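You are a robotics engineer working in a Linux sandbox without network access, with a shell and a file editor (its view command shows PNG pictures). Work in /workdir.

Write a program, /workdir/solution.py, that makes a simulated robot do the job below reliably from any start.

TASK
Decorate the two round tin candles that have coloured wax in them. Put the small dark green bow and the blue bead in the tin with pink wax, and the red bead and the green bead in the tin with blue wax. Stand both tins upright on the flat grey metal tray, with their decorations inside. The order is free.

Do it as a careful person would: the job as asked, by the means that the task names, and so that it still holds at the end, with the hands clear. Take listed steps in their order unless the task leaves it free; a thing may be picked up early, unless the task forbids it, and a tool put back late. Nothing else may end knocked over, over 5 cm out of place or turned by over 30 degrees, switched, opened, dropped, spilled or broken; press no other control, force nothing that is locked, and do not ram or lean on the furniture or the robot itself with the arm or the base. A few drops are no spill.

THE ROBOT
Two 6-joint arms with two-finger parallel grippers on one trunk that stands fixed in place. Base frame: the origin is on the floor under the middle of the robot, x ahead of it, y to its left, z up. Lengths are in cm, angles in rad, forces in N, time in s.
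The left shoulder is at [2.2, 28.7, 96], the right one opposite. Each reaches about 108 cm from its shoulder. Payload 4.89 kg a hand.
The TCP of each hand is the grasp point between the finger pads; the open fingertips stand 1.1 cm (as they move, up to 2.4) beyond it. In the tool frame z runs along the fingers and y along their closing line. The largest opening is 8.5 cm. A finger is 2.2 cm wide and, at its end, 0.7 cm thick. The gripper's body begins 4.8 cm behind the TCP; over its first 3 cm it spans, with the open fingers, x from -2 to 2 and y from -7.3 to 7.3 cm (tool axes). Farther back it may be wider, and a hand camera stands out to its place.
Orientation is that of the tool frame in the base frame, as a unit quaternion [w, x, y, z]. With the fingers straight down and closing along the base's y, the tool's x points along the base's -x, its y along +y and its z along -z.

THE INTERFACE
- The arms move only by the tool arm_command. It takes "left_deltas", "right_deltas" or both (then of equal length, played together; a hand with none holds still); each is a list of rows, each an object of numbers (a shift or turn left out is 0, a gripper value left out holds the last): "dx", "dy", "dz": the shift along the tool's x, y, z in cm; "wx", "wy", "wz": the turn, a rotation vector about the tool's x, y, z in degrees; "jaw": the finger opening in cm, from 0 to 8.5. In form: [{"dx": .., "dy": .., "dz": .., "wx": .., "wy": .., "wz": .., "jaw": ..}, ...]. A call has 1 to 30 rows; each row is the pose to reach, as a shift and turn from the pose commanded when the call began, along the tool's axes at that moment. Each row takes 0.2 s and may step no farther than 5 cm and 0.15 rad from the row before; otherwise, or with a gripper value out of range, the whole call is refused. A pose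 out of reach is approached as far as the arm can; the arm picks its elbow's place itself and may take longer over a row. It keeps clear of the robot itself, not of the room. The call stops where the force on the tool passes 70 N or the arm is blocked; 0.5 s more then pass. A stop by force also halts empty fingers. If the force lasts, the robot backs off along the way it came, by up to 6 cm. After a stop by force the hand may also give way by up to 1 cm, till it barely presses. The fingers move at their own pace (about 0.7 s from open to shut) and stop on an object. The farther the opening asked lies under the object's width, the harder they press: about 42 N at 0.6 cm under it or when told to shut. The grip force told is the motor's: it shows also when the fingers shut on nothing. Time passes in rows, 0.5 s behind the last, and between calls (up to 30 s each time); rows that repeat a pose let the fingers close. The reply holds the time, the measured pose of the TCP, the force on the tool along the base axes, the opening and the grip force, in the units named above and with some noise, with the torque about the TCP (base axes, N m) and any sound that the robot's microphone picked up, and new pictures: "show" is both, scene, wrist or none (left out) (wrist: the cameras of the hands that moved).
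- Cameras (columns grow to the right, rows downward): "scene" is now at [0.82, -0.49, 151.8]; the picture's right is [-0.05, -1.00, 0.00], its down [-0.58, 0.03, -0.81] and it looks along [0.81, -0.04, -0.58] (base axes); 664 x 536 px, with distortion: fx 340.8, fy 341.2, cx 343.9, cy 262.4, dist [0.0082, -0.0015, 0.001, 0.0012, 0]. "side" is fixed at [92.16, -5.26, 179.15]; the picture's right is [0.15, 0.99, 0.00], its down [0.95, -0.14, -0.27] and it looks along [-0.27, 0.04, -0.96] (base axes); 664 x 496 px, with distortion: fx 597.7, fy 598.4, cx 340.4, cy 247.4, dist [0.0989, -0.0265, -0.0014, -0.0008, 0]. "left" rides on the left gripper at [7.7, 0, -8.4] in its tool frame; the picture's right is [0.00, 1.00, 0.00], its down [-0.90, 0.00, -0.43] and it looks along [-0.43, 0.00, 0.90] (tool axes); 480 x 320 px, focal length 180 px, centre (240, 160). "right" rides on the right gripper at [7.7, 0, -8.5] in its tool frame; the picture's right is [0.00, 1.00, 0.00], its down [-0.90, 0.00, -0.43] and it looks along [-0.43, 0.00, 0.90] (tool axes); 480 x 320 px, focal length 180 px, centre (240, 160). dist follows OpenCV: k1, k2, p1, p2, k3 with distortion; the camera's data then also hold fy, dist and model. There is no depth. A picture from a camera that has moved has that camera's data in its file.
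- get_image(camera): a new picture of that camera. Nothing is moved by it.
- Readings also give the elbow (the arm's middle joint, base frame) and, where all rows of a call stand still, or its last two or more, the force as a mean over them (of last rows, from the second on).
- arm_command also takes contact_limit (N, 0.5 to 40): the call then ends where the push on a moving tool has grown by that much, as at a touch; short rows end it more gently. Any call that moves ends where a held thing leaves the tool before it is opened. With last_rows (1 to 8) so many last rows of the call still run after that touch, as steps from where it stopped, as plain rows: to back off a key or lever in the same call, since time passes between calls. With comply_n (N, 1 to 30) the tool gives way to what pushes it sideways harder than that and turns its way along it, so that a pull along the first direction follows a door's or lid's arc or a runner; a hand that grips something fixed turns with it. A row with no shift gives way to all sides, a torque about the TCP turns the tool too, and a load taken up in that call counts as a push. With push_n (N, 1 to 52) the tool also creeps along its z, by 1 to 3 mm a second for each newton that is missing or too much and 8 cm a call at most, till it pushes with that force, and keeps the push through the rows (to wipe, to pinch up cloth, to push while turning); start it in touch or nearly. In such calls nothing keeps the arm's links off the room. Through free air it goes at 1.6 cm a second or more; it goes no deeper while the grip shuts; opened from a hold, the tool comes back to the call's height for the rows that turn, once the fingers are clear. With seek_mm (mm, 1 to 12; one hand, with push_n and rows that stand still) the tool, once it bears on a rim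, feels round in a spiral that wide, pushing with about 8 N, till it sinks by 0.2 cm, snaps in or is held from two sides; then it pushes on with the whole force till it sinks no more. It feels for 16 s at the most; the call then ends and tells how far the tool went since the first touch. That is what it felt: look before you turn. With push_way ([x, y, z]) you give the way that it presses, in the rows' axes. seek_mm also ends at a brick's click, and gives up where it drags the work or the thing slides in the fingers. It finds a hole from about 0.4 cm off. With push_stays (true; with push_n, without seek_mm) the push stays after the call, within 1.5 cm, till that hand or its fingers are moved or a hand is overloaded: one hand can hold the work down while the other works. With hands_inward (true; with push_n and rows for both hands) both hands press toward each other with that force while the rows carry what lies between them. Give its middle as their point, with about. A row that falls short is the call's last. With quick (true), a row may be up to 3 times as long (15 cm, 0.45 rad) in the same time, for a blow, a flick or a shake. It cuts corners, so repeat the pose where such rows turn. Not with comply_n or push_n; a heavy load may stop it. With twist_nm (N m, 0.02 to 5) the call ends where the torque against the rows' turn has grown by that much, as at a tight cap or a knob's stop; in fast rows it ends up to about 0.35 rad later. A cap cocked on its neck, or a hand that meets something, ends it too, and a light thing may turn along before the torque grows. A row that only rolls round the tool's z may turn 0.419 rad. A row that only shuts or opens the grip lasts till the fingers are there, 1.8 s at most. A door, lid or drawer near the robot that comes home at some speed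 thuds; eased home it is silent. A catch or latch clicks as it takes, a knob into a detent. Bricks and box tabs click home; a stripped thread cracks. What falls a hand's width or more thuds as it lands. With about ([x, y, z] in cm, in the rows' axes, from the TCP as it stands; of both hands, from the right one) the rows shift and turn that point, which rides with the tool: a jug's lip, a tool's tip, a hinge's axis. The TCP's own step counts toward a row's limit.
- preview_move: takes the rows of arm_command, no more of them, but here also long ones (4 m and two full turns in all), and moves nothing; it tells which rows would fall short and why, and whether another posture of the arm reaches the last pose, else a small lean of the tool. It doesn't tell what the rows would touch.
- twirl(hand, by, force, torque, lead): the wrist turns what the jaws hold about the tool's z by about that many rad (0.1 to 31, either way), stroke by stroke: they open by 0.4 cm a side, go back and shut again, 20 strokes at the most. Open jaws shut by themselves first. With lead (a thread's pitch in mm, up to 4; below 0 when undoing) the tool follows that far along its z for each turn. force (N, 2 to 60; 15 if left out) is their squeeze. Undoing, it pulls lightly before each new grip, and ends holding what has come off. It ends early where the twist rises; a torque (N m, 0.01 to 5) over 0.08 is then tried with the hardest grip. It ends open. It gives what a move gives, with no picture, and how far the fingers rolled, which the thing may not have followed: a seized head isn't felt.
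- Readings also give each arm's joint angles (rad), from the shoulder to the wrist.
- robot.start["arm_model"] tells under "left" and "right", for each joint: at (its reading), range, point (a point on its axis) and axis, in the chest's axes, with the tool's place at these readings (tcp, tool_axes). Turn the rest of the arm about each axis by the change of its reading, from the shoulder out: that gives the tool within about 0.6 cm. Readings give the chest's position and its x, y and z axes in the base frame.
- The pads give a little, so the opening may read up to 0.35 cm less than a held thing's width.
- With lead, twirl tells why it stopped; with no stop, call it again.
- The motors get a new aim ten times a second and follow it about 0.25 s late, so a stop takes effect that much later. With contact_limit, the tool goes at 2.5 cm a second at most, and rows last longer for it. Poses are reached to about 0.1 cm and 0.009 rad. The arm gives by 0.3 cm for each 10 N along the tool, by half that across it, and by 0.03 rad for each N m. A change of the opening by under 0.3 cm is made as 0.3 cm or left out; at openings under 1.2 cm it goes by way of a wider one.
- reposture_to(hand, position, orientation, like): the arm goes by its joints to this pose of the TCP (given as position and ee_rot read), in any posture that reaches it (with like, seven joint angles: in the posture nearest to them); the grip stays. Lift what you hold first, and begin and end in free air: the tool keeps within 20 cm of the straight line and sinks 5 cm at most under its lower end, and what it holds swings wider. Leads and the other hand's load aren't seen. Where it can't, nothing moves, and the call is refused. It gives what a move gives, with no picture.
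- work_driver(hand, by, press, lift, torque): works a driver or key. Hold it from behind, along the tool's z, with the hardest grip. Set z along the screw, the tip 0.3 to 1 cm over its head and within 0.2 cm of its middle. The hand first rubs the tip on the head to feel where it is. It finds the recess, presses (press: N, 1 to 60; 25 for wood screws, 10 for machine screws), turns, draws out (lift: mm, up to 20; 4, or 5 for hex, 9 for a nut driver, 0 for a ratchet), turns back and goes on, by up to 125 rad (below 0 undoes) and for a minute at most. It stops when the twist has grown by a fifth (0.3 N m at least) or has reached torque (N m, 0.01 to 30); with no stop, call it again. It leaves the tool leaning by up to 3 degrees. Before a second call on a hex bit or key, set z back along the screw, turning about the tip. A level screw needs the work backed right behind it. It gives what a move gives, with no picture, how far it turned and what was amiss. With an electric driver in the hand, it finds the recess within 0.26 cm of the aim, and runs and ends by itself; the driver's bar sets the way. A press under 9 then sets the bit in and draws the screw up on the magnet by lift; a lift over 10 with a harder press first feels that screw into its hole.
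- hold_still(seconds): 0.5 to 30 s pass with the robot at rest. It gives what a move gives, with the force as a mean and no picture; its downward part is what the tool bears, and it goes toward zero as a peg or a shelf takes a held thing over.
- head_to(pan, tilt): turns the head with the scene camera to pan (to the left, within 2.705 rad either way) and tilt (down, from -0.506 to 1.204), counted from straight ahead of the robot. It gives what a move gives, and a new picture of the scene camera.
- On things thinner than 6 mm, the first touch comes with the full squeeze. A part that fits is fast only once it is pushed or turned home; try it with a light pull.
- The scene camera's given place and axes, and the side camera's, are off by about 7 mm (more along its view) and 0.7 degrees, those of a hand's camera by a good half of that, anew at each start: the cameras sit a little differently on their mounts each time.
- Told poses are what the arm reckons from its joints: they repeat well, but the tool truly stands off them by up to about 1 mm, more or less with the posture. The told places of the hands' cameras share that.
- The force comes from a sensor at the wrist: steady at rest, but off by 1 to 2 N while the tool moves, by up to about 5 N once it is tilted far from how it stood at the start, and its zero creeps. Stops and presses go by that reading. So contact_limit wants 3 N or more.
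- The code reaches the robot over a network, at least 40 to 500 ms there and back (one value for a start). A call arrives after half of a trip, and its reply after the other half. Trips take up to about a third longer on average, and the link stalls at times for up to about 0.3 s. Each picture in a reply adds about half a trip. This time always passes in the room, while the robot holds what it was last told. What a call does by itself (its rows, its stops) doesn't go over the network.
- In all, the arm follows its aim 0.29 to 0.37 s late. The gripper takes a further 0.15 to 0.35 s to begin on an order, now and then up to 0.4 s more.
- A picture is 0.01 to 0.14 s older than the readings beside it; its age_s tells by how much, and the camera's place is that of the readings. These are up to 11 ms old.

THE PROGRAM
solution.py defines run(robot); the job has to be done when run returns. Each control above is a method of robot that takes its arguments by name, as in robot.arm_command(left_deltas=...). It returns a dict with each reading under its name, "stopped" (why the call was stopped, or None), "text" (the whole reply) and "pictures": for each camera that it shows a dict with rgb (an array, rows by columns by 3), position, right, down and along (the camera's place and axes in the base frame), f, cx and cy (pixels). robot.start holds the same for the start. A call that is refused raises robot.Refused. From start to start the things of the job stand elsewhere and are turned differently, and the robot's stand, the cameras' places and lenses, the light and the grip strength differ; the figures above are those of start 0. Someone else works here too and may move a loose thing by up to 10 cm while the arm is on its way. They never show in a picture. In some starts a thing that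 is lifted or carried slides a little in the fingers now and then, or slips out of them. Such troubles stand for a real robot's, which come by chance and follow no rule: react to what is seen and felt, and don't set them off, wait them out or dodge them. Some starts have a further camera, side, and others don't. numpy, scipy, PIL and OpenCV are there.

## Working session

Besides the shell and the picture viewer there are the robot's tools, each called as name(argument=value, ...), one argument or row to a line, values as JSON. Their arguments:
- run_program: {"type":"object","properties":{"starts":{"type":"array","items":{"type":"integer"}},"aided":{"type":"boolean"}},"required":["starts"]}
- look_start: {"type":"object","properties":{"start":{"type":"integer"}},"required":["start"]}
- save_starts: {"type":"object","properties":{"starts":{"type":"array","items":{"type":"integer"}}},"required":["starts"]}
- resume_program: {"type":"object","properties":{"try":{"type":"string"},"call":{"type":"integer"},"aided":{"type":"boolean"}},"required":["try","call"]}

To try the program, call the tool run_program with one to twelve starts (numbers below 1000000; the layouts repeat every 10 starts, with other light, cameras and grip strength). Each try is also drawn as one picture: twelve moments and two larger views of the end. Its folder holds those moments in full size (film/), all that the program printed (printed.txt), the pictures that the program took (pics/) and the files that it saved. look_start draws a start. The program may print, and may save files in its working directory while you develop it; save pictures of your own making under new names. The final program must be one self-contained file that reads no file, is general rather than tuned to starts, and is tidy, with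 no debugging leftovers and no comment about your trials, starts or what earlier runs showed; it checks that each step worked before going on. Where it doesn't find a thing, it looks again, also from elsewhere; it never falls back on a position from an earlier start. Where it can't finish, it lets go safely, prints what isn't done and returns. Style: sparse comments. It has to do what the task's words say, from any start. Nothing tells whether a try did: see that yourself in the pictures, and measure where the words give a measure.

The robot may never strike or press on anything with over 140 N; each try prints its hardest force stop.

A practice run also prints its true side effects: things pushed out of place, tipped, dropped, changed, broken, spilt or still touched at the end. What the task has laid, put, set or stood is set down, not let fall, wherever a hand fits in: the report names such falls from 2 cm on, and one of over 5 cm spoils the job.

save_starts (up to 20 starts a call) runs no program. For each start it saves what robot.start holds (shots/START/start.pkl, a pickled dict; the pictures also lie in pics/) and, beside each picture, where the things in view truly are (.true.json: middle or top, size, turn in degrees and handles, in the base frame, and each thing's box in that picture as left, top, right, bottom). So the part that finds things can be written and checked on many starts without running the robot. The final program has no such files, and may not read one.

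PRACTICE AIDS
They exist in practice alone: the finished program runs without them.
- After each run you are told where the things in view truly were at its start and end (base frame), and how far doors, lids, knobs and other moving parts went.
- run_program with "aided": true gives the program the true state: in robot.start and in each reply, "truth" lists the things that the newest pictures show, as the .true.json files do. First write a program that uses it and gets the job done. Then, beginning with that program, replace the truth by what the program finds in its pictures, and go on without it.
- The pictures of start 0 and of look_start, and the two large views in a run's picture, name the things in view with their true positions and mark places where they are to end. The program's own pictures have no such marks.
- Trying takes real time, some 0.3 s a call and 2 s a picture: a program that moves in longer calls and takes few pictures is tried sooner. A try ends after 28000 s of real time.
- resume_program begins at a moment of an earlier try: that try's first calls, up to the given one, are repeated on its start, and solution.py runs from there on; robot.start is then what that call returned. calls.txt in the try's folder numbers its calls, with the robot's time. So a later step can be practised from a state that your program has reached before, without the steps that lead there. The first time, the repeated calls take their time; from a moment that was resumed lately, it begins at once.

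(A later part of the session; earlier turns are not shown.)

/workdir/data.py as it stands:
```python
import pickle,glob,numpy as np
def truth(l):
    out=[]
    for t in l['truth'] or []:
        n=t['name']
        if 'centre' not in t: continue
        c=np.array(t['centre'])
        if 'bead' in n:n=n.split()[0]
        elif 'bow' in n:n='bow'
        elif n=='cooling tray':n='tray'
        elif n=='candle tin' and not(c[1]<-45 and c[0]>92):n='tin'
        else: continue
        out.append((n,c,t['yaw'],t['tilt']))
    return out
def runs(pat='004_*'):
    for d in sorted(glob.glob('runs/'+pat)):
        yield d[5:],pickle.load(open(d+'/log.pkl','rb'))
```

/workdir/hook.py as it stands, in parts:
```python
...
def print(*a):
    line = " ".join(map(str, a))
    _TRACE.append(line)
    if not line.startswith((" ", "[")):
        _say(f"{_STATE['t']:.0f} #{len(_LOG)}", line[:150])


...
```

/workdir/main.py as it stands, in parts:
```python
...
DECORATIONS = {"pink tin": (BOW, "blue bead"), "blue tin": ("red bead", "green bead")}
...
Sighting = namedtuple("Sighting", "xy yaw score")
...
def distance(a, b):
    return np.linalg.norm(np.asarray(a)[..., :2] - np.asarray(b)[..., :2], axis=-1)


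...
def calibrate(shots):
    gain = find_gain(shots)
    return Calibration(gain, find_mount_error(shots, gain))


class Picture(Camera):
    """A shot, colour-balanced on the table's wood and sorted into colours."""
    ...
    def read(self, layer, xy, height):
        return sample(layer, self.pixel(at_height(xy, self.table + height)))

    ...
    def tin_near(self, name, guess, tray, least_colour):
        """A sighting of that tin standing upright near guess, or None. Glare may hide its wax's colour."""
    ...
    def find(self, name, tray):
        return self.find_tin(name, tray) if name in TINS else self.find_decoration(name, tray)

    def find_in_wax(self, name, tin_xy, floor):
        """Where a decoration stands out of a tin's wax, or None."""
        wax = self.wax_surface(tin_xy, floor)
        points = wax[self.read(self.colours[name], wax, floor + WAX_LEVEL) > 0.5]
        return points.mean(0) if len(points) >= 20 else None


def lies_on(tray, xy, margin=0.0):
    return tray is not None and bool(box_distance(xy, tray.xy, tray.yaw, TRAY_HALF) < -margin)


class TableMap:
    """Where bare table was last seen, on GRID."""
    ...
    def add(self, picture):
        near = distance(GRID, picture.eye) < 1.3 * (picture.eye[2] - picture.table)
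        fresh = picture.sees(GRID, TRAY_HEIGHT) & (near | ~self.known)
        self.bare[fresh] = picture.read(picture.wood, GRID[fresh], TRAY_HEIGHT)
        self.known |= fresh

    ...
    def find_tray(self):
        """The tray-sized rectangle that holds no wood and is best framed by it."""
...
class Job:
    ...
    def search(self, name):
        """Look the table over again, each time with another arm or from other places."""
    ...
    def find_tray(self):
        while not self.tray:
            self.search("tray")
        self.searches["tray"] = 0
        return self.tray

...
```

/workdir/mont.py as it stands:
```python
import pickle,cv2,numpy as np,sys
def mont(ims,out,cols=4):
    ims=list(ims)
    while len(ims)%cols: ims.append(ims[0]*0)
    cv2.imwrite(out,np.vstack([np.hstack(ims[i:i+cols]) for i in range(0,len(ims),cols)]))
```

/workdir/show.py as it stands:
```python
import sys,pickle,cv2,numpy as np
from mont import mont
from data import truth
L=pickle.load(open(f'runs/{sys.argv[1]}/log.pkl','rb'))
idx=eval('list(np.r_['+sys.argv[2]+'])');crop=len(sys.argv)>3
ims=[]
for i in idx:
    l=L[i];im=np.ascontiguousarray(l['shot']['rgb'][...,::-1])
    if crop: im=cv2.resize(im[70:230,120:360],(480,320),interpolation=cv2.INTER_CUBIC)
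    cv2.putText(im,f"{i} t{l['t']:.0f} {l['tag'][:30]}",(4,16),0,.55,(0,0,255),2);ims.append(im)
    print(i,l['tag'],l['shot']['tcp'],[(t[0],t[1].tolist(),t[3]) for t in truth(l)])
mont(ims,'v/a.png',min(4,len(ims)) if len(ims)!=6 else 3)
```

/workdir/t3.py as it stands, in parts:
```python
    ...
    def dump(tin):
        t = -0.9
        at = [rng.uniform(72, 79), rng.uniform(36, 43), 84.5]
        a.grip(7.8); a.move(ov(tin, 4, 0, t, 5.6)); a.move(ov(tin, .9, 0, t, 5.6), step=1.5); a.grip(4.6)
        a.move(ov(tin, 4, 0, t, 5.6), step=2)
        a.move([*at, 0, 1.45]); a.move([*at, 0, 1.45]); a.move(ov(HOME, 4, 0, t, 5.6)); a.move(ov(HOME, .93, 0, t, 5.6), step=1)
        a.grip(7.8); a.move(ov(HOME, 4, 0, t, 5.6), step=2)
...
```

View /workdir/v/a.png

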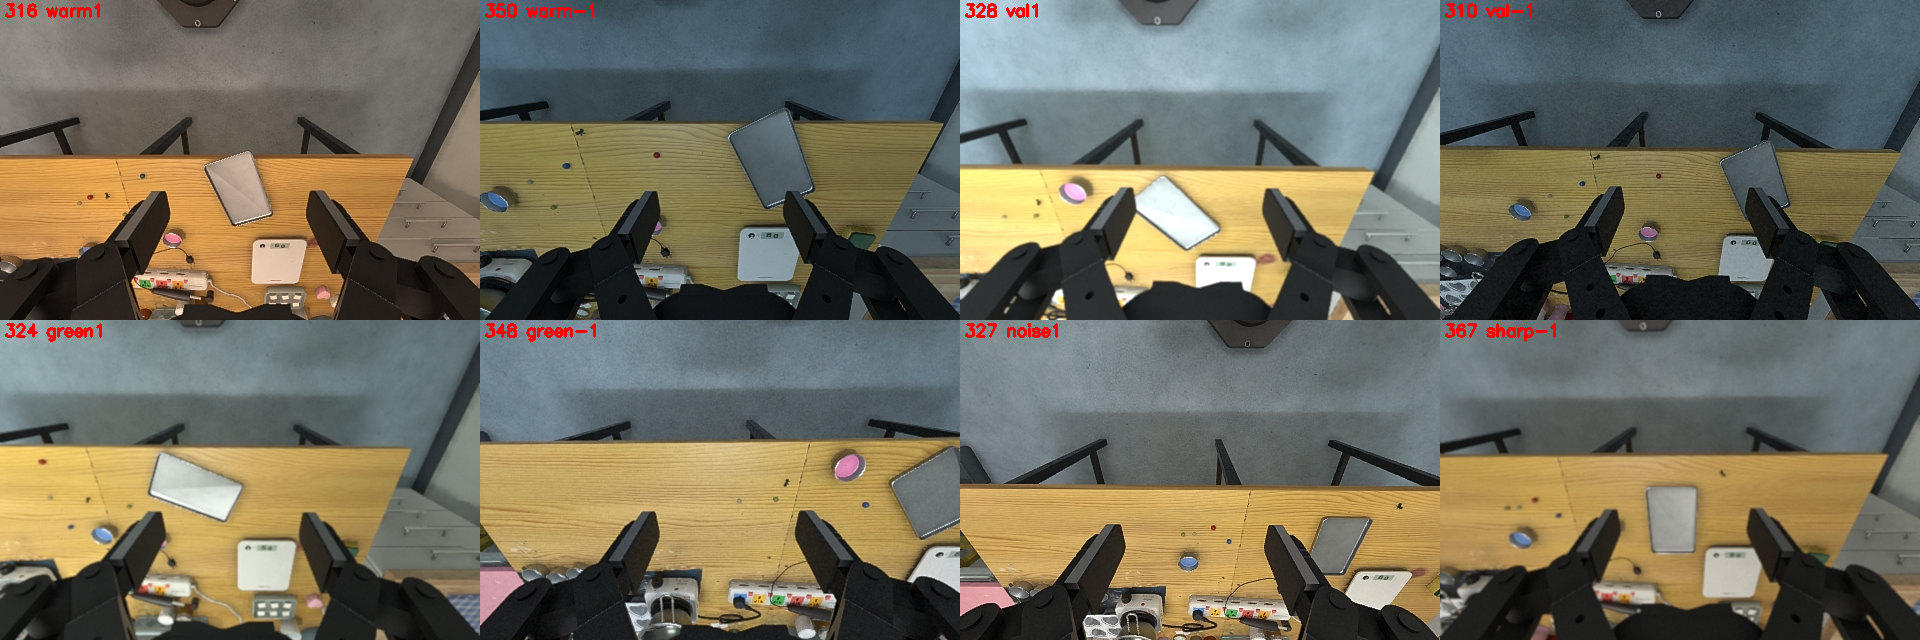

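```bash
cd /workdir; cp main.py main_v5.py; cat main.py hook.py > solution.py; python3 -c "import solution"; rm -rf runs/00[2-9]_* runs/01[013-9]_* runs/02[0-24-9]_*
```

```text
(no output)
```

run_program(
  starts=[218,316,350,328,322,327,317,344],
  aided=true,
)

```text
start 218: the program ran to its end; ended at 489 s after 212 calls; force stops 0; side effects: none; picture: runs/038_start218/film.png
truly, at the start (base frame, cm): green resin bow middle [73.5, -19.5, 75.2], turned 168.0 degrees; candle tin middle [69.3, -8.4, 76.3], turned 104.0 degrees; blue glass bead middle [79.2, -0.6, 75.7], turned -41.0 degrees; cooling tray middle [77.5, 14.4, 75.6], turned -50.0 degrees; red glass bead middle [87.0, -6.0, 75.7], turned 99.0 degrees; candle tin middle [86.6, -12.5, 76.3], turned -32.0 degrees; green glass bead middle [77.6, -21.6, 75.6], turned 50.0 degrees; cream glass bead middle [78.0, -30.0, 75.5], turned -90.0 degrees
truly, at the end (base frame, cm): green resin bow middle [81.4, 18.5, 76.0], turned -166.0 degrees; candle tin middle [81.3, 17.6, 76.7], turned 125.0 degrees; blue glass bead middle [80.3, 16.6, 76.5], turned -62.0 degrees; cooling tray middle [77.5, 14.4, 75.6], turned -50.0 degrees; red glass bead middle [73.0, 11.4, 76.5], turned 38.0 degrees; candle tin middle [73.9, 11.4, 76.7], turned -39.0 degrees; green glass bead middle [74.7, 11.7, 76.4], turned 39.0 degrees
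truly, parts that move: kitchen scale tare button slides from 0 (shut) to 2 (open) mm: -0 at the start, -0 to -0 on the way, -0 at the end; green socket button slides from 0 (shut) to 3 (open) mm: -0 at the start, -0 to -0 on the way, -0 at the end; orange socket button slides from 0 (shut) to 3 (open) mm: -0 at the start, -0 to -0 on the way, -0 at the end; hot plate dial turns from 0 (shut) to 243 (open) degrees: 0 at the start, 0 to 0 on the way, 0 at the end; blue socket button slides from 0 (shut) to 3 (open) mm: -0 at the start, -0 to -0 on the way, -0 at the end; yellow socket button slides from 0 (shut) to 3 (open) mm: -0 at the start, -0 to -0 on the way, -0 at the end; red socket button slides from 0 (shut) to 3 (open) mm: -0 at the start, -0 to -0 on the way, -0 at the end
489 #47 Done: both tins stand on the tray with their decorations inside.

start 316: the program ran to its end; ended at 419 s after 222 calls; force stops 0; side effects: none; picture: runs/038_start316/film.png
truly, at the start (base frame, cm): green resin bow middle [75.6, -16.5, 75.2], turned 169.0 degrees; candle tin middle [90.6, -0.2, 76.3], turned -127.0 degrees; blue glass bead middle [69.1, -5.1, 75.7], turned -52.0 degrees; cooling tray middle [74.2, 20.6, 75.6], turned -70.0 degrees; red glass bead middle [75.8, -21.1, 75.7], turned 83.0 degrees; candle tin middle [96.2, -27.4, 76.3], turned 90.0 degrees; green glass bead middle [82.1, -13.3, 75.6], turned 98.0 degrees; cream glass bead middle [78.0, -25.0, 75.5], turned -90.0 degrees
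truly, at the end (base frame, cm): green resin bow middle [70.2, 18.6, 76.4], turned -130.0 degrees; candle tin middle [69.4, 18.8, 76.7], turned -113.0 degrees; blue glass bead middle [68.4, 18.9, 76.5], turned -59.0 degrees; cooling tray middle [74.2, 20.6, 75.6], turned -70.0 degrees; red glass bead middle [79.0, 20.6, 76.4], turned -132.0 degrees; candle tin middle [78.3, 21.9, 76.7], turned 139.0 degrees; green glass bead middle [79.8, 21.6, 76.4], turned 162.0 degrees
truly, parts that move: kitchen scale tare button slides from 0 (shut) to 2 (open) mm: -0 at the start, -0 to -0 on the way, -0 at the end; red socket button slides from 0 (shut) to 3 (open) mm: -0 at the start, -0 to -0 on the way, -0 at the end; green socket button slides from 0 (shut) to 3 (open) mm: -0 at the start, -0 to -0 on the way, -0 at the end; yellow socket button slides from 0 (shut) to 3 (open) mm: -0 at the start, -0 to -0 on the way, -0 at the end; orange socket button slides from 0 (shut) to 3 (open) mm: -0 at the start, -0 to -0 on the way, -0 at the end; hot plate dial turns from 0 (shut) to 243 (open) degrees: 0 at the start, 0 to 0 on the way, 0 at the end; blue socket button slides from 0 (shut) to 3 (open) mm: -0 at the start, -0 to -0 on the way, -0 at the end
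419 #48 Done: both tins stand on the tray with their decorations inside.

start 350: the program ran to its end; ended at 499 s after 243 calls; force stops 0; side effects: none; picture: runs/038_start350/film.png
truly, at the start (base frame, cm): green resin bow middle [66.3, -9.6, 75.2], turned 121.0 degrees; candle tin middle [90.2, 1.7, 76.3], turned 45.0 degrees; blue glass bead middle [73.8, -14.9, 75.7], turned 53.0 degrees; cooling tray middle [73.5, 31.2, 75.6], turned -63.0 degrees; red glass bead middle [71.2, 5.5, 75.7], turned 115.0 degrees; candle tin middle [82.3, -33.3, 76.3], turned 172.0 degrees; green glass bead middle [85.4, -22.4, 75.6], turned -16.0 degrees; cream glass bead middle [78.0, -25.0, 75.5], turned -90.0 degrees; kitchen scale tare button middle [93.9, 27.5, 76.9], slid to -0.0 (shut 0.0, open 0.2)
truly, at the end (base frame, cm): green resin bow middle [70.2, 28.9, 76.5], turned 178.0 degrees; candle tin middle [69.1, 28.9, 76.7], turned 62.0 degrees; blue glass bead middle [67.8, 29.0, 76.5], turned 96.0 degrees; cooling tray middle [73.5, 31.2, 75.6], turned -63.0 degrees; red glass bead middle [76.4, 32.5, 76.5], turned 75.0 degrees; candle tin middle [77.7, 33.1, 76.7], turned -138.0 degrees; green glass bead middle [78.3, 33.8, 76.4], turned 34.0 degrees
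truly, parts that move: kitchen scale tare button slides from 0 (shut) to 2 (open) mm: -0 at the start, -0 to -0 on the way, -0 at the end; orange socket button slides from 0 (shut) to 3 (open) mm: -0 at the start, -0 to -0 on the way, -0 at the end; green socket button slides from 0 (shut) to 3 (open) mm: -0 at the start, -0 to -0 on the way, -0 at the end; yellow socket button slides from 0 (shut) to 3 (open) mm: -0 at the start, -0 to -0 on the way, -0 at the end; red socket button slides from 0 (shut) to 3 (open) mm: -0 at the start, -0 to -0 on the way, -0 at the end; hot plate dial turns from 0 (shut) to 243 (open) degrees: 0 at the start, 0 to 0 on the way, 0 at the end; blue socket button slides from 0 (shut) to 3 (open) mm: -0 at the start, -0 to -0 on the way, -0 at the end
499 #47 Done: both tins stand on the tray with their decorations inside.

start 328: the program ran to its end; ended at 456 s after 199 calls; force stops 0; side effects: none; picture: runs/038_start328/film.png
truly, at the start (base frame, cm): green resin bow middle [73.5, -19.5, 75.2], turned 168.0 degrees; candle tin middle [69.3, -8.4, 76.3], turned 104.0 degrees; blue glass bead middle [79.2, -0.6, 75.7], turned -41.0 degrees; cooling tray middle [77.5, 14.4, 75.6], turned -50.0 degrees; red glass bead middle [87.0, -6.0, 75.7], turned 99.0 degrees; candle tin middle [86.6, -12.5, 76.3], turned -32.0 degrees; green glass bead middle [77.6, -21.6, 75.6], turned 50.0 degrees; cream glass bead middle [78.0, -30.0, 75.5], turned -90.0 degrees
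truly, at the end (base frame, cm): green resin bow middle [81.3, 18.3, 76.4], turned -162.0 degrees; candle tin middle [81.6, 17.4, 76.7], turned 124.0 degrees; blue glass bead middle [80.7, 17.1, 76.4], turned -53.0 degrees; cooling tray middle [77.5, 14.4, 75.6], turned -49.0 degrees; red glass bead middle [73.1, 11.1, 76.5], turned 79.0 degrees; candle tin middle [74.1, 11.2, 76.7], turned -14.0 degrees; green glass bead middle [74.9, 11.8, 76.4], turned 72.0 degrees
truly, parts that move: kitchen scale tare button slides from 0 (shut) to 2 (open) mm: -0 at the start, -0 to -0 on the way, -0 at the end; orange socket button slides from 0 (shut) to 3 (open) mm: -0 at the start, -0 to -0 on the way, -0 at the end; red socket button slides from 0 (shut) to 3 (open) mm: -0 at the start, -0 to -0 on the way, -0 at the end; green socket button slides from 0 (shut) to 3 (open) mm: -0 at the start, -0 to -0 on the way, -0 at the end; hot plate dial turns from 0 (shut) to 243 (open) degrees: 0 at the start, 0 to 0 on the way, 0 at the end; blue socket button slides from 0 (shut) to 3 (open) mm: -0 at the start, -0 to -0 on the way, -0 at the end; yellow socket button slides from 0 (shut) to 3 (open) mm: -0 at the start, -0 to -0 on the way, -0 at the end
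456 #43 Done: both tins stand on the tray with their decorations inside.

start 322: the program ran to its end; ended at 425 s after 199 calls; force stops 0; side effects: none; picture: runs/038_start322/film.png
truly, at the start (base frame, cm): green resin bow middle [87.8, 0.3, 75.2], turned 154.0 degrees; candle tin middle [79.2, 2.2, 76.3], turned 128.0 degrees; blue glass bead middle [64.0, 1.6, 75.7], turned 124.0 degrees; cooling tray middle [70.6, 22.0, 75.6], turned 125.0 degrees; red glass bead middle [63.7, -9.9, 75.7], turned 124.0 degrees; candle tin middle [94.6, -22.8, 76.3], turned -6.0 degrees; green glass bead middle [73.4, -7.4, 75.6], turned 80.0 degrees; steel stirring spoon middle [102.8, -43.9, 85.8], turned 28.0 degrees; hot plate dial middle [97.5, -47.1, 77.8], turned to 0.0 degrees (shut 0.0, open 243.0); steel melting pot middle [101.9, -42.1, 85.0], turned -97.0 degrees
truly, at the end (base frame, cm): green resin bow middle [74.4, 25.0, 76.4], turned -157.0 degrees; candle tin middle [74.8, 24.5, 76.7], turned 144.0 degrees; blue glass bead middle [76.1, 24.5, 76.5], turned 71.0 degrees; cooling tray middle [70.6, 22.0, 75.6], turned 125.0 degrees; red glass bead middle [66.3, 18.4, 76.4], turned 138.0 degrees; candle tin middle [66.8, 19.1, 76.7], turned 33.0 degrees; green glass bead middle [67.8, 19.7, 76.4], turned 129.0 degrees
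truly, parts that move: hot plate dial turns from 0 (shut) to 243 (open) degrees: 0 at the start, 0 to 0 on the way, 0 at the end; kitchen scale tare button slides from 0 (shut) to 2 (open) mm: -0 at the start, -0 to -0 on the way, -0 at the end; orange socket button slides from 0 (shut) to 3 (open) mm: -0 at the start, -0 to -0 on the way, -0 at the end; red socket button slides from 0 (shut) to 3 (open) mm: -0 at the start, -0 to -0 on the way, -0 at the end; green socket button slides from 0 (shut) to 3 (open) mm: -0 at the start, -0 to -0 on the way, -0 at the end; blue socket button slides from 0 (shut) to 3 (open) mm: -0 at the start, -0 to -0 on the way, -0 at the end; yellow socket button slides from 0 (shut) to 3 (open) mm: -0 at the start, -0 to -0 on the way, -0 at the end; glue gun trigger turns from 0 (shut) to 20 (open) degrees: -0 at the start, -0 to -0 on the way, -0 at the end
425 #43 Done: both tins stand on the tray with their decorations inside.

start 327: the program ran to its end; ended at 489 s after 239 calls; force stops 0; side effects: none; picture: runs/038_start327/film.png
truly, at the start (base frame, cm): green resin bow middle [68.8, 27.2, 75.2], turned 35.0 degrees; candle tin middle [84.2, -1.5, 76.3], turned -25.0 degrees; blue glass bead middle [80.6, -15.3, 75.7], turned -108.0 degrees; cooling tray middle [83.0, 15.0, 75.6], turned -90.0 degrees; red glass bead middle [75.7, -19.9, 75.7], turned -16.0 degrees; candle tin middle [87.5, -26.7, 76.3], turned 14.0 degrees; green glass bead middle [78.2, -28.1, 75.6], turned 56.0 degrees; cream glass bead middle [78.0, -25.0, 75.5], turned -90.0 degrees; kitchen scale tare button middle [93.9, 27.5, 76.9], slid to -0.0 (shut 0.0, open 0.2)
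truly, at the end (base frame, cm): green resin bow middle [79.0, 14.3, 76.0], turned -1.0 degrees; candle tin middle [78.1, 15.0, 76.7], turned -15.0 degrees; blue glass bead middle [77.1, 13.9, 76.5], turned -103.0 degrees; cooling tray middle [83.0, 15.0, 75.6], turned -90.0 degrees; red glass bead middle [87.1, 14.4, 76.5], turned 22.0 degrees; candle tin middle [87.7, 15.0, 76.7], turned 45.0 degrees; green glass bead middle [88.5, 15.3, 76.4], turned 138.0 degrees
truly, parts that move: kitchen scale tare button slides from 0 (shut) to 2 (open) mm: -0 at the start, -0 to -0 on the way, -0 at the end; orange socket button slides from 0 (shut) to 3 (open) mm: -0 at the start, -0 to -0 on the way, -0 at the end; red socket button slides from 0 (shut) to 3 (open) mm: -0 at the start, -0 to -0 on the way, -0 at the end; green socket button slides from 0 (shut) to 3 (open) mm: -0 at the start, -0 to -0 on the way, -0 at the end; yellow socket button slides from 0 (shut) to 3 (open) mm: -0 at the start, -0 to -0 on the way, -0 at the end; hot plate dial turns from 0 (shut) to 243 (open) degrees: 0 at the start, 0 to 0 on the way, 0 at the end; blue socket button slides from 0 (shut) to 3 (open) mm: -0 at the start, -0 to -0 on the way, -0 at the end
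489 #49 Done: both tins stand on the tray with their decorations inside.

start 317: the program ran to its end; ended at 548 s after 233 calls; force stops 0; side effects: none; picture: runs/038_start317/film.png
truly, at the start (base frame, cm): green resin bow middle [68.8, 27.2, 75.2], turned 35.0 degrees; candle tin middle [84.2, -1.5, 76.3], turned -25.0 degrees; blue glass bead middle [80.6, -15.3, 75.7], turned -108.0 degrees; cooling tray middle [83.0, 15.0, 75.6], turned -90.0 degrees; red glass bead middle [75.7, -19.9, 75.7], turned -16.0 degrees; candle tin middle [87.5, -26.7, 76.3], turned 14.0 degrees; green glass bead middle [78.2, -28.1, 75.6], turned 57.0 degrees; kitchen scale tare button middle [93.9, 27.5, 76.9], slid to -0.0 (shut 0.0, open 0.2); cream glass bead middle [78.0, -25.0, 75.5], turned -90.0 degrees; glue gun plug middle [101.3, 3.3, 75.7], turned -70.0 degrees; kitchen scale middle [102.5, 33.0, 75.9], turned -90.0 degrees
truly, at the end (base frame, cm): green resin bow middle [78.9, 14.0, 76.0], turned 1.0 degrees; candle tin middle [78.0, 14.7, 76.7], turned -21.0 degrees; blue glass bead middle [77.0, 14.6, 76.5], turned -64.0 degrees; cooling tray middle [83.0, 15.0, 75.6], turned -90.0 degrees; red glass bead middle [87.0, 14.2, 76.5], turned 1.0 degrees; candle tin middle [87.7, 14.7, 76.7], turned 45.0 degrees; green glass bead middle [88.4, 15.0, 76.4], turned 136.0 degrees
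truly, parts that move: kitchen scale tare button slides from 0 (shut) to 2 (open) mm: -0 at the start, -0 to -0 on the way, -0 at the end; orange socket button slides from 0 (shut) to 3 (open) mm: -0 at the start, -0 to -0 on the way, -0 at the end; red socket button slides from 0 (shut) to 3 (open) mm: -0 at the start, -0 to -0 on the way, -0 at the end; green socket button slides from 0 (shut) to 3 (open) mm: -0 at the start, -0 to -0 on the way, -0 at the end; yellow socket button slides from 0 (shut) to 3 (open) mm: -0 at the start, -0 to -0 on the way, -0 at the end; hot plate dial turns from 0 (shut) to 243 (open) degrees: 0 at the start, 0 to 0 on the way, 0 at the end; blue socket button slides from 0 (shut) to 3 (open) mm: -0 at the start, -0 to -0 on the way, -0 at the end
548 #48 Done: both tins stand on the tray with their decorations inside.

start 344: the program ran to its end; ended at 614 s after 329 calls; force stops 0; side effects: none; picture: runs/038_start344/film.png
truly, at the start (base frame, cm): green resin bow middle [78.7, -20.6, 75.2], turned -42.0 degrees; candle tin middle [91.7, -3.9, 76.3], turned -155.0 degrees; blue glass bead middle [87.6, -28.3, 75.7], turned 11.0 degrees; cooling tray middle [75.3, 8.6, 75.6], turned 156.0 degrees; red glass bead middle [67.9, -27.3, 75.7], turned 166.0 degrees; candle tin middle [89.3, -18.6, 76.3], turned -127.0 degrees; green glass bead middle [80.5, -9.8, 75.6], turned 64.0 degrees; cream glass bead middle [78.0, -30.0, 75.5], turned -90.0 degrees
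truly, at the end (base frame, cm): green resin bow middle [77.3, 11.9, 76.0], turned 40.0 degrees; candle tin middle [77.1, 13.1, 76.7], turned -147.0 degrees; blue glass bead middle [76.1, 12.7, 76.5], turned 131.0 degrees; cooling tray middle [75.3, 8.6, 75.6], turned 156.0 degrees; red glass bead middle [72.3, 4.4, 76.5], turned -123.0 degrees; candle tin middle [73.3, 4.3, 76.7], turned -109.0 degrees; green glass bead middle [74.2, 4.6, 76.4], turned 68.0 degrees
truly, parts that move: kitchen scale tare button slides from 0 (shut) to 2 (open) mm: -0 at the start, -0 to -0 on the way, -0 at the end; green socket button slides from 0 (shut) to 3 (open) mm: -0 at the start, -0 to -0 on the way, -0 at the end; orange socket button slides from 0 (shut) to 3 (open) mm: -0 at the start, -0 to -0 on the way, -0 at the end; hot plate dial turns from 0 (shut) to 243 (open) degrees: 0 at the start, 0 to 0 on the way, 0 at the end; blue socket button slides from 0 (shut) to 3 (open) mm: -0 at the start, -0 to -0 on the way, -0 at the end; yellow socket button slides from 0 (shut) to 3 (open) mm: -0 at the start, -0 to -0 on the way, -0 at the end; red socket button slides from 0 (shut) to 3 (open) mm: -0 at the start, -0 to -0 on the way, -0 at the end
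238 #47 Going on: the bow is nowhere to be seen
509 #80 The bow lies outside its tin.
614 #95 Done: both tins stand on the tray with their decorations inside.
```

```bash
cd /workdir; sed -n 6,24p runs/038_start344/trace.txt | cut -c1-130; echo ...; grep -n -A22 "lies outside" runs/038_start344/trace.txt | cut -c1-130 | grep -v "decorate\|put_in"; python3 - <<'E'
import pickle
from data import truth
L=pickle.load(open('runs/038_start344/log.pkl','rb'));last=None
for i,l in enumerate(L):
    for t in truth(l):
        if t[0]=='bow' and t[1].tolist()!=last: last=t[1].tolist();print(i,round(l['t']),l['tag'],last,t[2:])
E
python3 show.py 038_start344 10:14,78,79 c | cut -c1-60
```

```text
      64.1 [70.93, -11.04, 77.27] jaw None 3.2 F [0.2, 0.2, 1.5] stopped in row 5 (right hand): the force on the tool changed by a
[67 #8] right decorate bow
[67 #8] right put_in bow
[67 #8] right pick bow
      76.3 [78.73, -20.5, 82.63] jaw 3.4000000000000004 3.45 F [-0.2, 0.6, 0.2]  
      86.0 [78.58, -20.34, 77.24] jaw None 3.45 F [0.4, -0.2, 0.8] stopped in row 13 (right hand): the force on the tool changed b
      89.8 [78.58, -20.44, 77.42] jaw 0.0 1.27 F [0.4, 0.8, -0.3]  
[92 #10] right lower_into pink tin
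      108.2 [91.35, -3.93, 79.0] jaw 1.63 1.64 F [-0.1, 0.1, 0.8]  
[110 #11] right decorate bow
[110 #11] right check_tin pink tin
[116 #13] right search bow
[116 #13] right tour 
[128 #17] right search bow
[134 #17] left tour 
[146 #21] left search bow
[146 #21] left tour 
[165 #28] left search bow
[172 #28] right tour 
...
88:The bow lies outside its tin.
89-[509 #80] right check_tin blue tin
92-[515 #81] right pick bow
93-      523.2 [93.95, -1.57, 82.69] jaw 3.4000000000000004 3.35 F [-0.5, -0.4, -0.1]  
94-      532.8 [93.63, -1.34, 77.47] jaw None 3.35 F [0.1, 0.1, 1.8] stopped in row 14 (right hand): the force on the tool changed
95-      537.0 [93.72, -1.32, 77.6] jaw 0.0 0.52 F [0.0, -0.5, -0.1]  
96-[539 #83] right lower_into pink tin
97-      551.9 [77.2, 13.28, 79.54] jaw None 0.48 F [0.0, -0.3, 1.6] stopped in row 18 (right hand): the force on the tool changed
98-      554.3 [77.14, 13.3, 79.59] jaw 0.88 0.81 F [0.5, 0.0, 0.1]  
100-[556 #84] right check_tin pink tin
101-[559 #85] right inspect 
102-[559 #85] right survey 
103-[567 #85] left tour 
104-[583 #89] right tour 
105-[593 #93] right check_tin pink tin
106-[602 #94] right check_tin blue tin
107-Done: both tins stand on the tray with their decorations inside.
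0 9 survey [78.7, -20.6, 75.2] (-42.0, 0)
10 99 lower_into pink tin [94.8, -3.1, 79.2] (16.0, 17)
11 113 check_tin pink tin [94.1, -1.6, 75.6] (-37.0, 90)
10 lower_into pink tin [93.95 -3.15 81.29] [('bow', [94.8, -
11 check_tin pink tin [91.58 -3.89 82.58] [('bow', [94.1, -1
12 check_tin pink tin [94.95 -4.62 82.62] [('bow', [94.1, -1
13 survey [ 65.98 -32.97  93.63] [('bow', [94.1, -1.6, 75.6]
78 check_tin pink tin [80.38 13.24 82.73] [('bow', [94.1, -1
79 take_back_if_outside bow [94.04 -1.38 82.61] [('bow', [94
```

View /workdir/v/a.png

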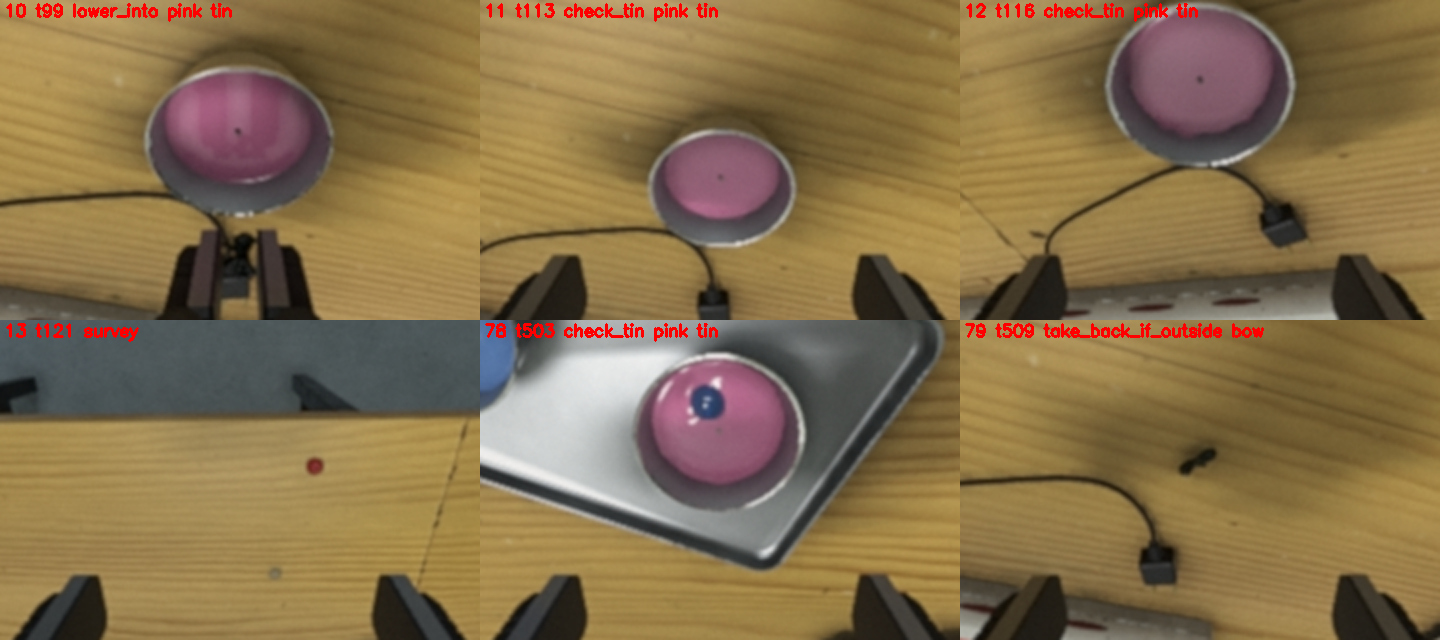

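```bash
cd /workdir; python3 - <<'E'
import pickle,glob,re,numpy as np
from data import truth
import main as M
for d in sorted(glob.glob('runs/03[1-9]_*')):
    L=pickle.load(open(d+'/log.pkl','rb'));tr=open(d+'/trace.txt').read().split('\n')
    for i,l in enumerate(L[:-1]):
        if l['shot']['load']=='bow' and not L[i+1]['shot']['load']:
            k=[j for j,x in enumerate(tr) if x.startswith('   ') and re.match(r'\s+([\d.]+)',x) and l['t']<float(x.split()[0])<L[i+1]['t']]
            rel=[tr[j] for j in k if 'jaw None' not in tr[j]];touch=any('stopped' in tr[j] for j in k)
            if not rel: continue
            p=np.array(eval(re.search(r'\[.*?\]',rel[0]).group()))
            T=truth(L[i+1]);b=[t for t in T if t[0]=='bow'];tin=min([t for t in T if t[0]=='tin'],key=lambda t:M.distance(t[1],p))
            b0=[t for t in truth(l) if t[0]=='bow'][0];loc=l['shot']['tool'].T@(b0[1]-l['shot']['tcp'])
            tilt=np.degrees(np.arcsin(-L[i+1]['shot']['tool'][2,0]))
            print(d[5:],'z %.2f'%(p[2]-(tin[1][2]-76.3)),'tilt %2.0f'%tilt,'touch' if touch else '-    ','jaw %.2f'%l['shot']['jaw'],'in tool',loc.round(2),'->',b and ('r %.1f z %.1f tilt %d'%(M.distance(b[0][1],tin[1]),b[0][1][2]-(tin[1][2]-76.3),b[0][3])))
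E
```

```text
031_start206 z 79.07 tilt 12 -     jaw 1.25 in tool [-0.21  0.1   2.23] -> r 0.8 z 76.2 tilt 39
031_start207 z 78.79 tilt -0 -     jaw 1.25 in tool [-0.05 -0.03  2.15] -> r 0.6 z 76.2 tilt 37
031_start210 z 79.02 tilt  9 -     jaw 1.24 in tool [-0.3  -0.07  2.24] -> r 0.7 z 76.2 tilt 36
031_start213 z 78.81 tilt  0 -     jaw 1.25 in tool [ 0.05 -0.05  2.34] -> r 0.8 z 76.0 tilt 90
031_start214 z 79.00 tilt 10 -     jaw 1.24 in tool [0.13 0.02 2.54] -> r 0.5 z 76.0 tilt 90
031_start219 z 78.89 tilt  0 -     jaw 1.22 in tool [-0.17 -0.01  2.26] -> r 0.7 z 76.2 tilt 40
032_start217 z 78.92 tilt  0 -     jaw 0.49 in tool [0.2  0.05 1.9 ] -> r 1.0 z 76.2 tilt 90
032_start221 z 79.03 tilt  0 touch jaw 1.24 in tool [ 0.01 -0.01  2.37] -> r 0.6 z 76.2 tilt 39
032_start222 z 79.17 tilt  0 touch jaw 1.25 in tool [ 0.12 -0.04  2.38] -> r 0.4 z 76.3 tilt 46
033_start223 z 79.49 tilt  0 touch jaw 1.29 in tool [0.65 0.02 2.48] -> r 0.6 z 76.3 tilt 137
033_start224 z 78.99 tilt 10 -     jaw 1.24 in tool [-0.16  0.16  2.19] -> r 0.7 z 76.2 tilt 140
033_start225 z 79.01 tilt -0 touch jaw 1.25 in tool [-0.11 -0.02  2.24] -> r 0.8 z 76.1 tilt 54
033_start226 z 79.08 tilt 12 -     jaw 1.25 in tool [-0.09 -0.05  2.3 ] -> r 0.8 z 76.0 tilt 128
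038_start218 z 78.83 tilt  0 -     jaw 1.25 in tool [-0.2   0.03  2.25] -> r 0.6 z 76.1 tilt 44
038_start316 z 79.04 tilt 11 -     jaw 1.23 in tool [-0.21 -0.08  2.36] -> r 0.8 z 76.1 tilt 55
038_start317 z 78.77 tilt  0 -     jaw 1.24 in tool [-0.01 -0.04  2.18] -> r 0.4 z 76.2 tilt 65
038_start322 z 78.87 tilt -0 -     jaw 1.24 in tool [ 0.21 -0.    2.4 ] -> r 0.7 z 76.0 tilt 90
038_start327 z 78.90 tilt -0 -     jaw 1.23 in tool [-0.08 -0.01  2.27] -> r 0.5 z 76.2 tilt 39
038_start328 z 78.94 tilt -0 touch jaw 1.25 in tool [-0.13  0.02  2.25] -> r 0.8 z 76.0 tilt 90
038_start344 z 79.00 tilt 10 -     jaw 1.23 in tool [-0.19 -0.19  2.24] -> r 3.3 z 75.6 tilt 90
038_start350 z 78.97 tilt  9 -     jaw 1.23 in tool [-0.15  0.14  2.27] -> r 0.5 z 76.3 tilt 42
```

```bash
cd /workdir; cat > ev2.py <<'E'
import sys,collections,importlib,pickle,glob,numpy as np,cv2
from data import truth
from multiprocessing import Pool
cv2.setNumThreads(1)
S=importlib.import_module(sys.argv[1])
AUG={'none':(1,1,1,0,0),'blue':(.72,1,1.3,0,0),'orange':(1.25,.95,.72,0,0),'dark':(.55,.55,.55,0,3),'bright':(1.35,1.35,1.35,0,0),'blur':(1,1,1,1.1,0),'grain':(1,1,1,0,8)}
def aug(im,a,rng):
    x=im*np.float32(a[:3])
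    if a[3]:x=cv2.GaussianBlur(x,(0,0),a[3])
    if a[4]:x=x+rng.normal(0,a[4],x.shape)
    return np.clip(x,0,255).astype(np.uint8)
def one(job):
    d,k=job;rng=np.random.default_rng(0);C=collections.Counter();bad=[]
    L=pickle.load(open(d,'rb'))[:48];ref={h:S.calibrate([l['shot'] for l in L[:8] if l['hand']==h]) for h in('left','right')}
    for l in L:l['shot']['rgb']=aug(l['shot']['rgb'],AUG[k],rng)
    cal={h:S.calibrate([l['shot'] for l in L[:8] if l['hand']==h]) for h in('left','right')}
    for h in cal:C['mount']+=int(abs(cal[h].mount_error-ref[h].mount_error).max()>.2)
    m=S.TableMap();seen=collections.Counter()
    for i,l in enumerate(L):
        T=truth(l);P=S.Picture(l['shot'],cal[l['hand']],75.05)
        if i<8:m.add(P)
        if i==7:
            t=m.find_tray();tt=[x for q in L[:8] for x in truth(q) if x[0]=='tray'][-1];C['tray']+=int(not t or S.distance(t.xy,tt[1])>.8)
        tr=[t for t in T if t[0]=='tray'];tray=S.Sighting(tr[0][1][:2],np.radians(tr[0][2]+90),1) if tr else None
        w=l['tag'].split()
        names=list(S.WIDTH) if i<8 else [n for n in S.WIDTH if n in l['tag'] and w[0] in('pick','lower_into','check_tin')]
        for n in names:
            key='tin' if 'tin' in n else n.split()[0];ts=[t for t in T if t[0]==key]
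            if i<8:
                s=P.find(n,tray);seen[n]+=bool(s and any(S.distance(s.xy,t[1])<1.3 for t in ts));continue
            ts=[t for t in ts if S.distance(t[1],P.tcp)<5 and t[1][2]<77]
            if not ts:continue
            c=min(ts,key=lambda t:S.distance(t[1],P.tcp))[1];s=P.find(n,tray)
            if key=='tin' and not s:s=P.tin_near(n,c[:2],tray,0)
            C['n']+=1
            if not s or S.distance(s.xy,c)>.5:C['close '+key]+=1;bad.append((d[5:-8],i,n))
            if w[0]=='check_tin' and s:
                for q in S.DECORATIONS[n]:
                    b=[t for t in T if t[0]==q.split()[0] and S.distance(t[1],c)<2.5];fl=.4*S.lies_on(tray,c[:2])
                    f=P.find_in_wax(q,s.xy,fl) is not None
                    if f and not b:C['wax false '+q]+=1;bad.append((d[5:-8],i,'false '+q))
                    if b and not f and b[0][1][2]-fl>75.8:C['wax miss '+q]+=1;bad.append((d[5:-8],i,'wax '+q))
    for n in S.WIDTH:
        if not seen[n]:C['unseen '+n]+=1;bad.append((d[5:-8],-1,n))
    return k,C,bad
jobs=[(d,k) for k in (sys.argv[3:] or AUG) for pat in sys.argv[2].split(',') for d in sorted(glob.glob(f'runs/{pat}/log.pkl'))]
R=Pool(4).map(one,jobs)
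for k in dict.fromkeys(j[1] for j in jobs):print(k,dict(sum((r[1] for r in R if r[0]==k),collections.Counter())))
pickle.dump(R,open('v/ev2.pkl','wb'))
E
nproc; time python3 ev2.py main '038*' none; time python3 ev2.py main '031*'
```

```text
2
none {'n': 202, 'wax miss green bead': 8}
none {'n': 164, 'wax miss green bead': 4}
blue {'n': 164, 'close tin': 2, 'wax miss green bead': 4}
orange {'n': 164, 'tray': 1, 'close bow': 4, 'close blue': 2, 'wax miss blue bead': 1, 'close tin': 4, 'wax miss green bead': 5}
dark {'n': 164, 'wax miss green bead': 4, 'wax miss red bead': 1}
bright {'n': 164, 'tray': 1, 'close tin': 9, 'wax miss green bead': 5}
blur {'n': 164, 'wax miss green bead': 9, 'wax miss bow': 1, 'wax miss red bead': 4}
grain {'n': 164, 'wax miss green bead': 6, 'wax miss red bead': 2}
real	0m22.426s
user	0m40.687s
sys	0m1.738s

real	1m59.498s
user	3m40.933s
sys	0m6.533s
```

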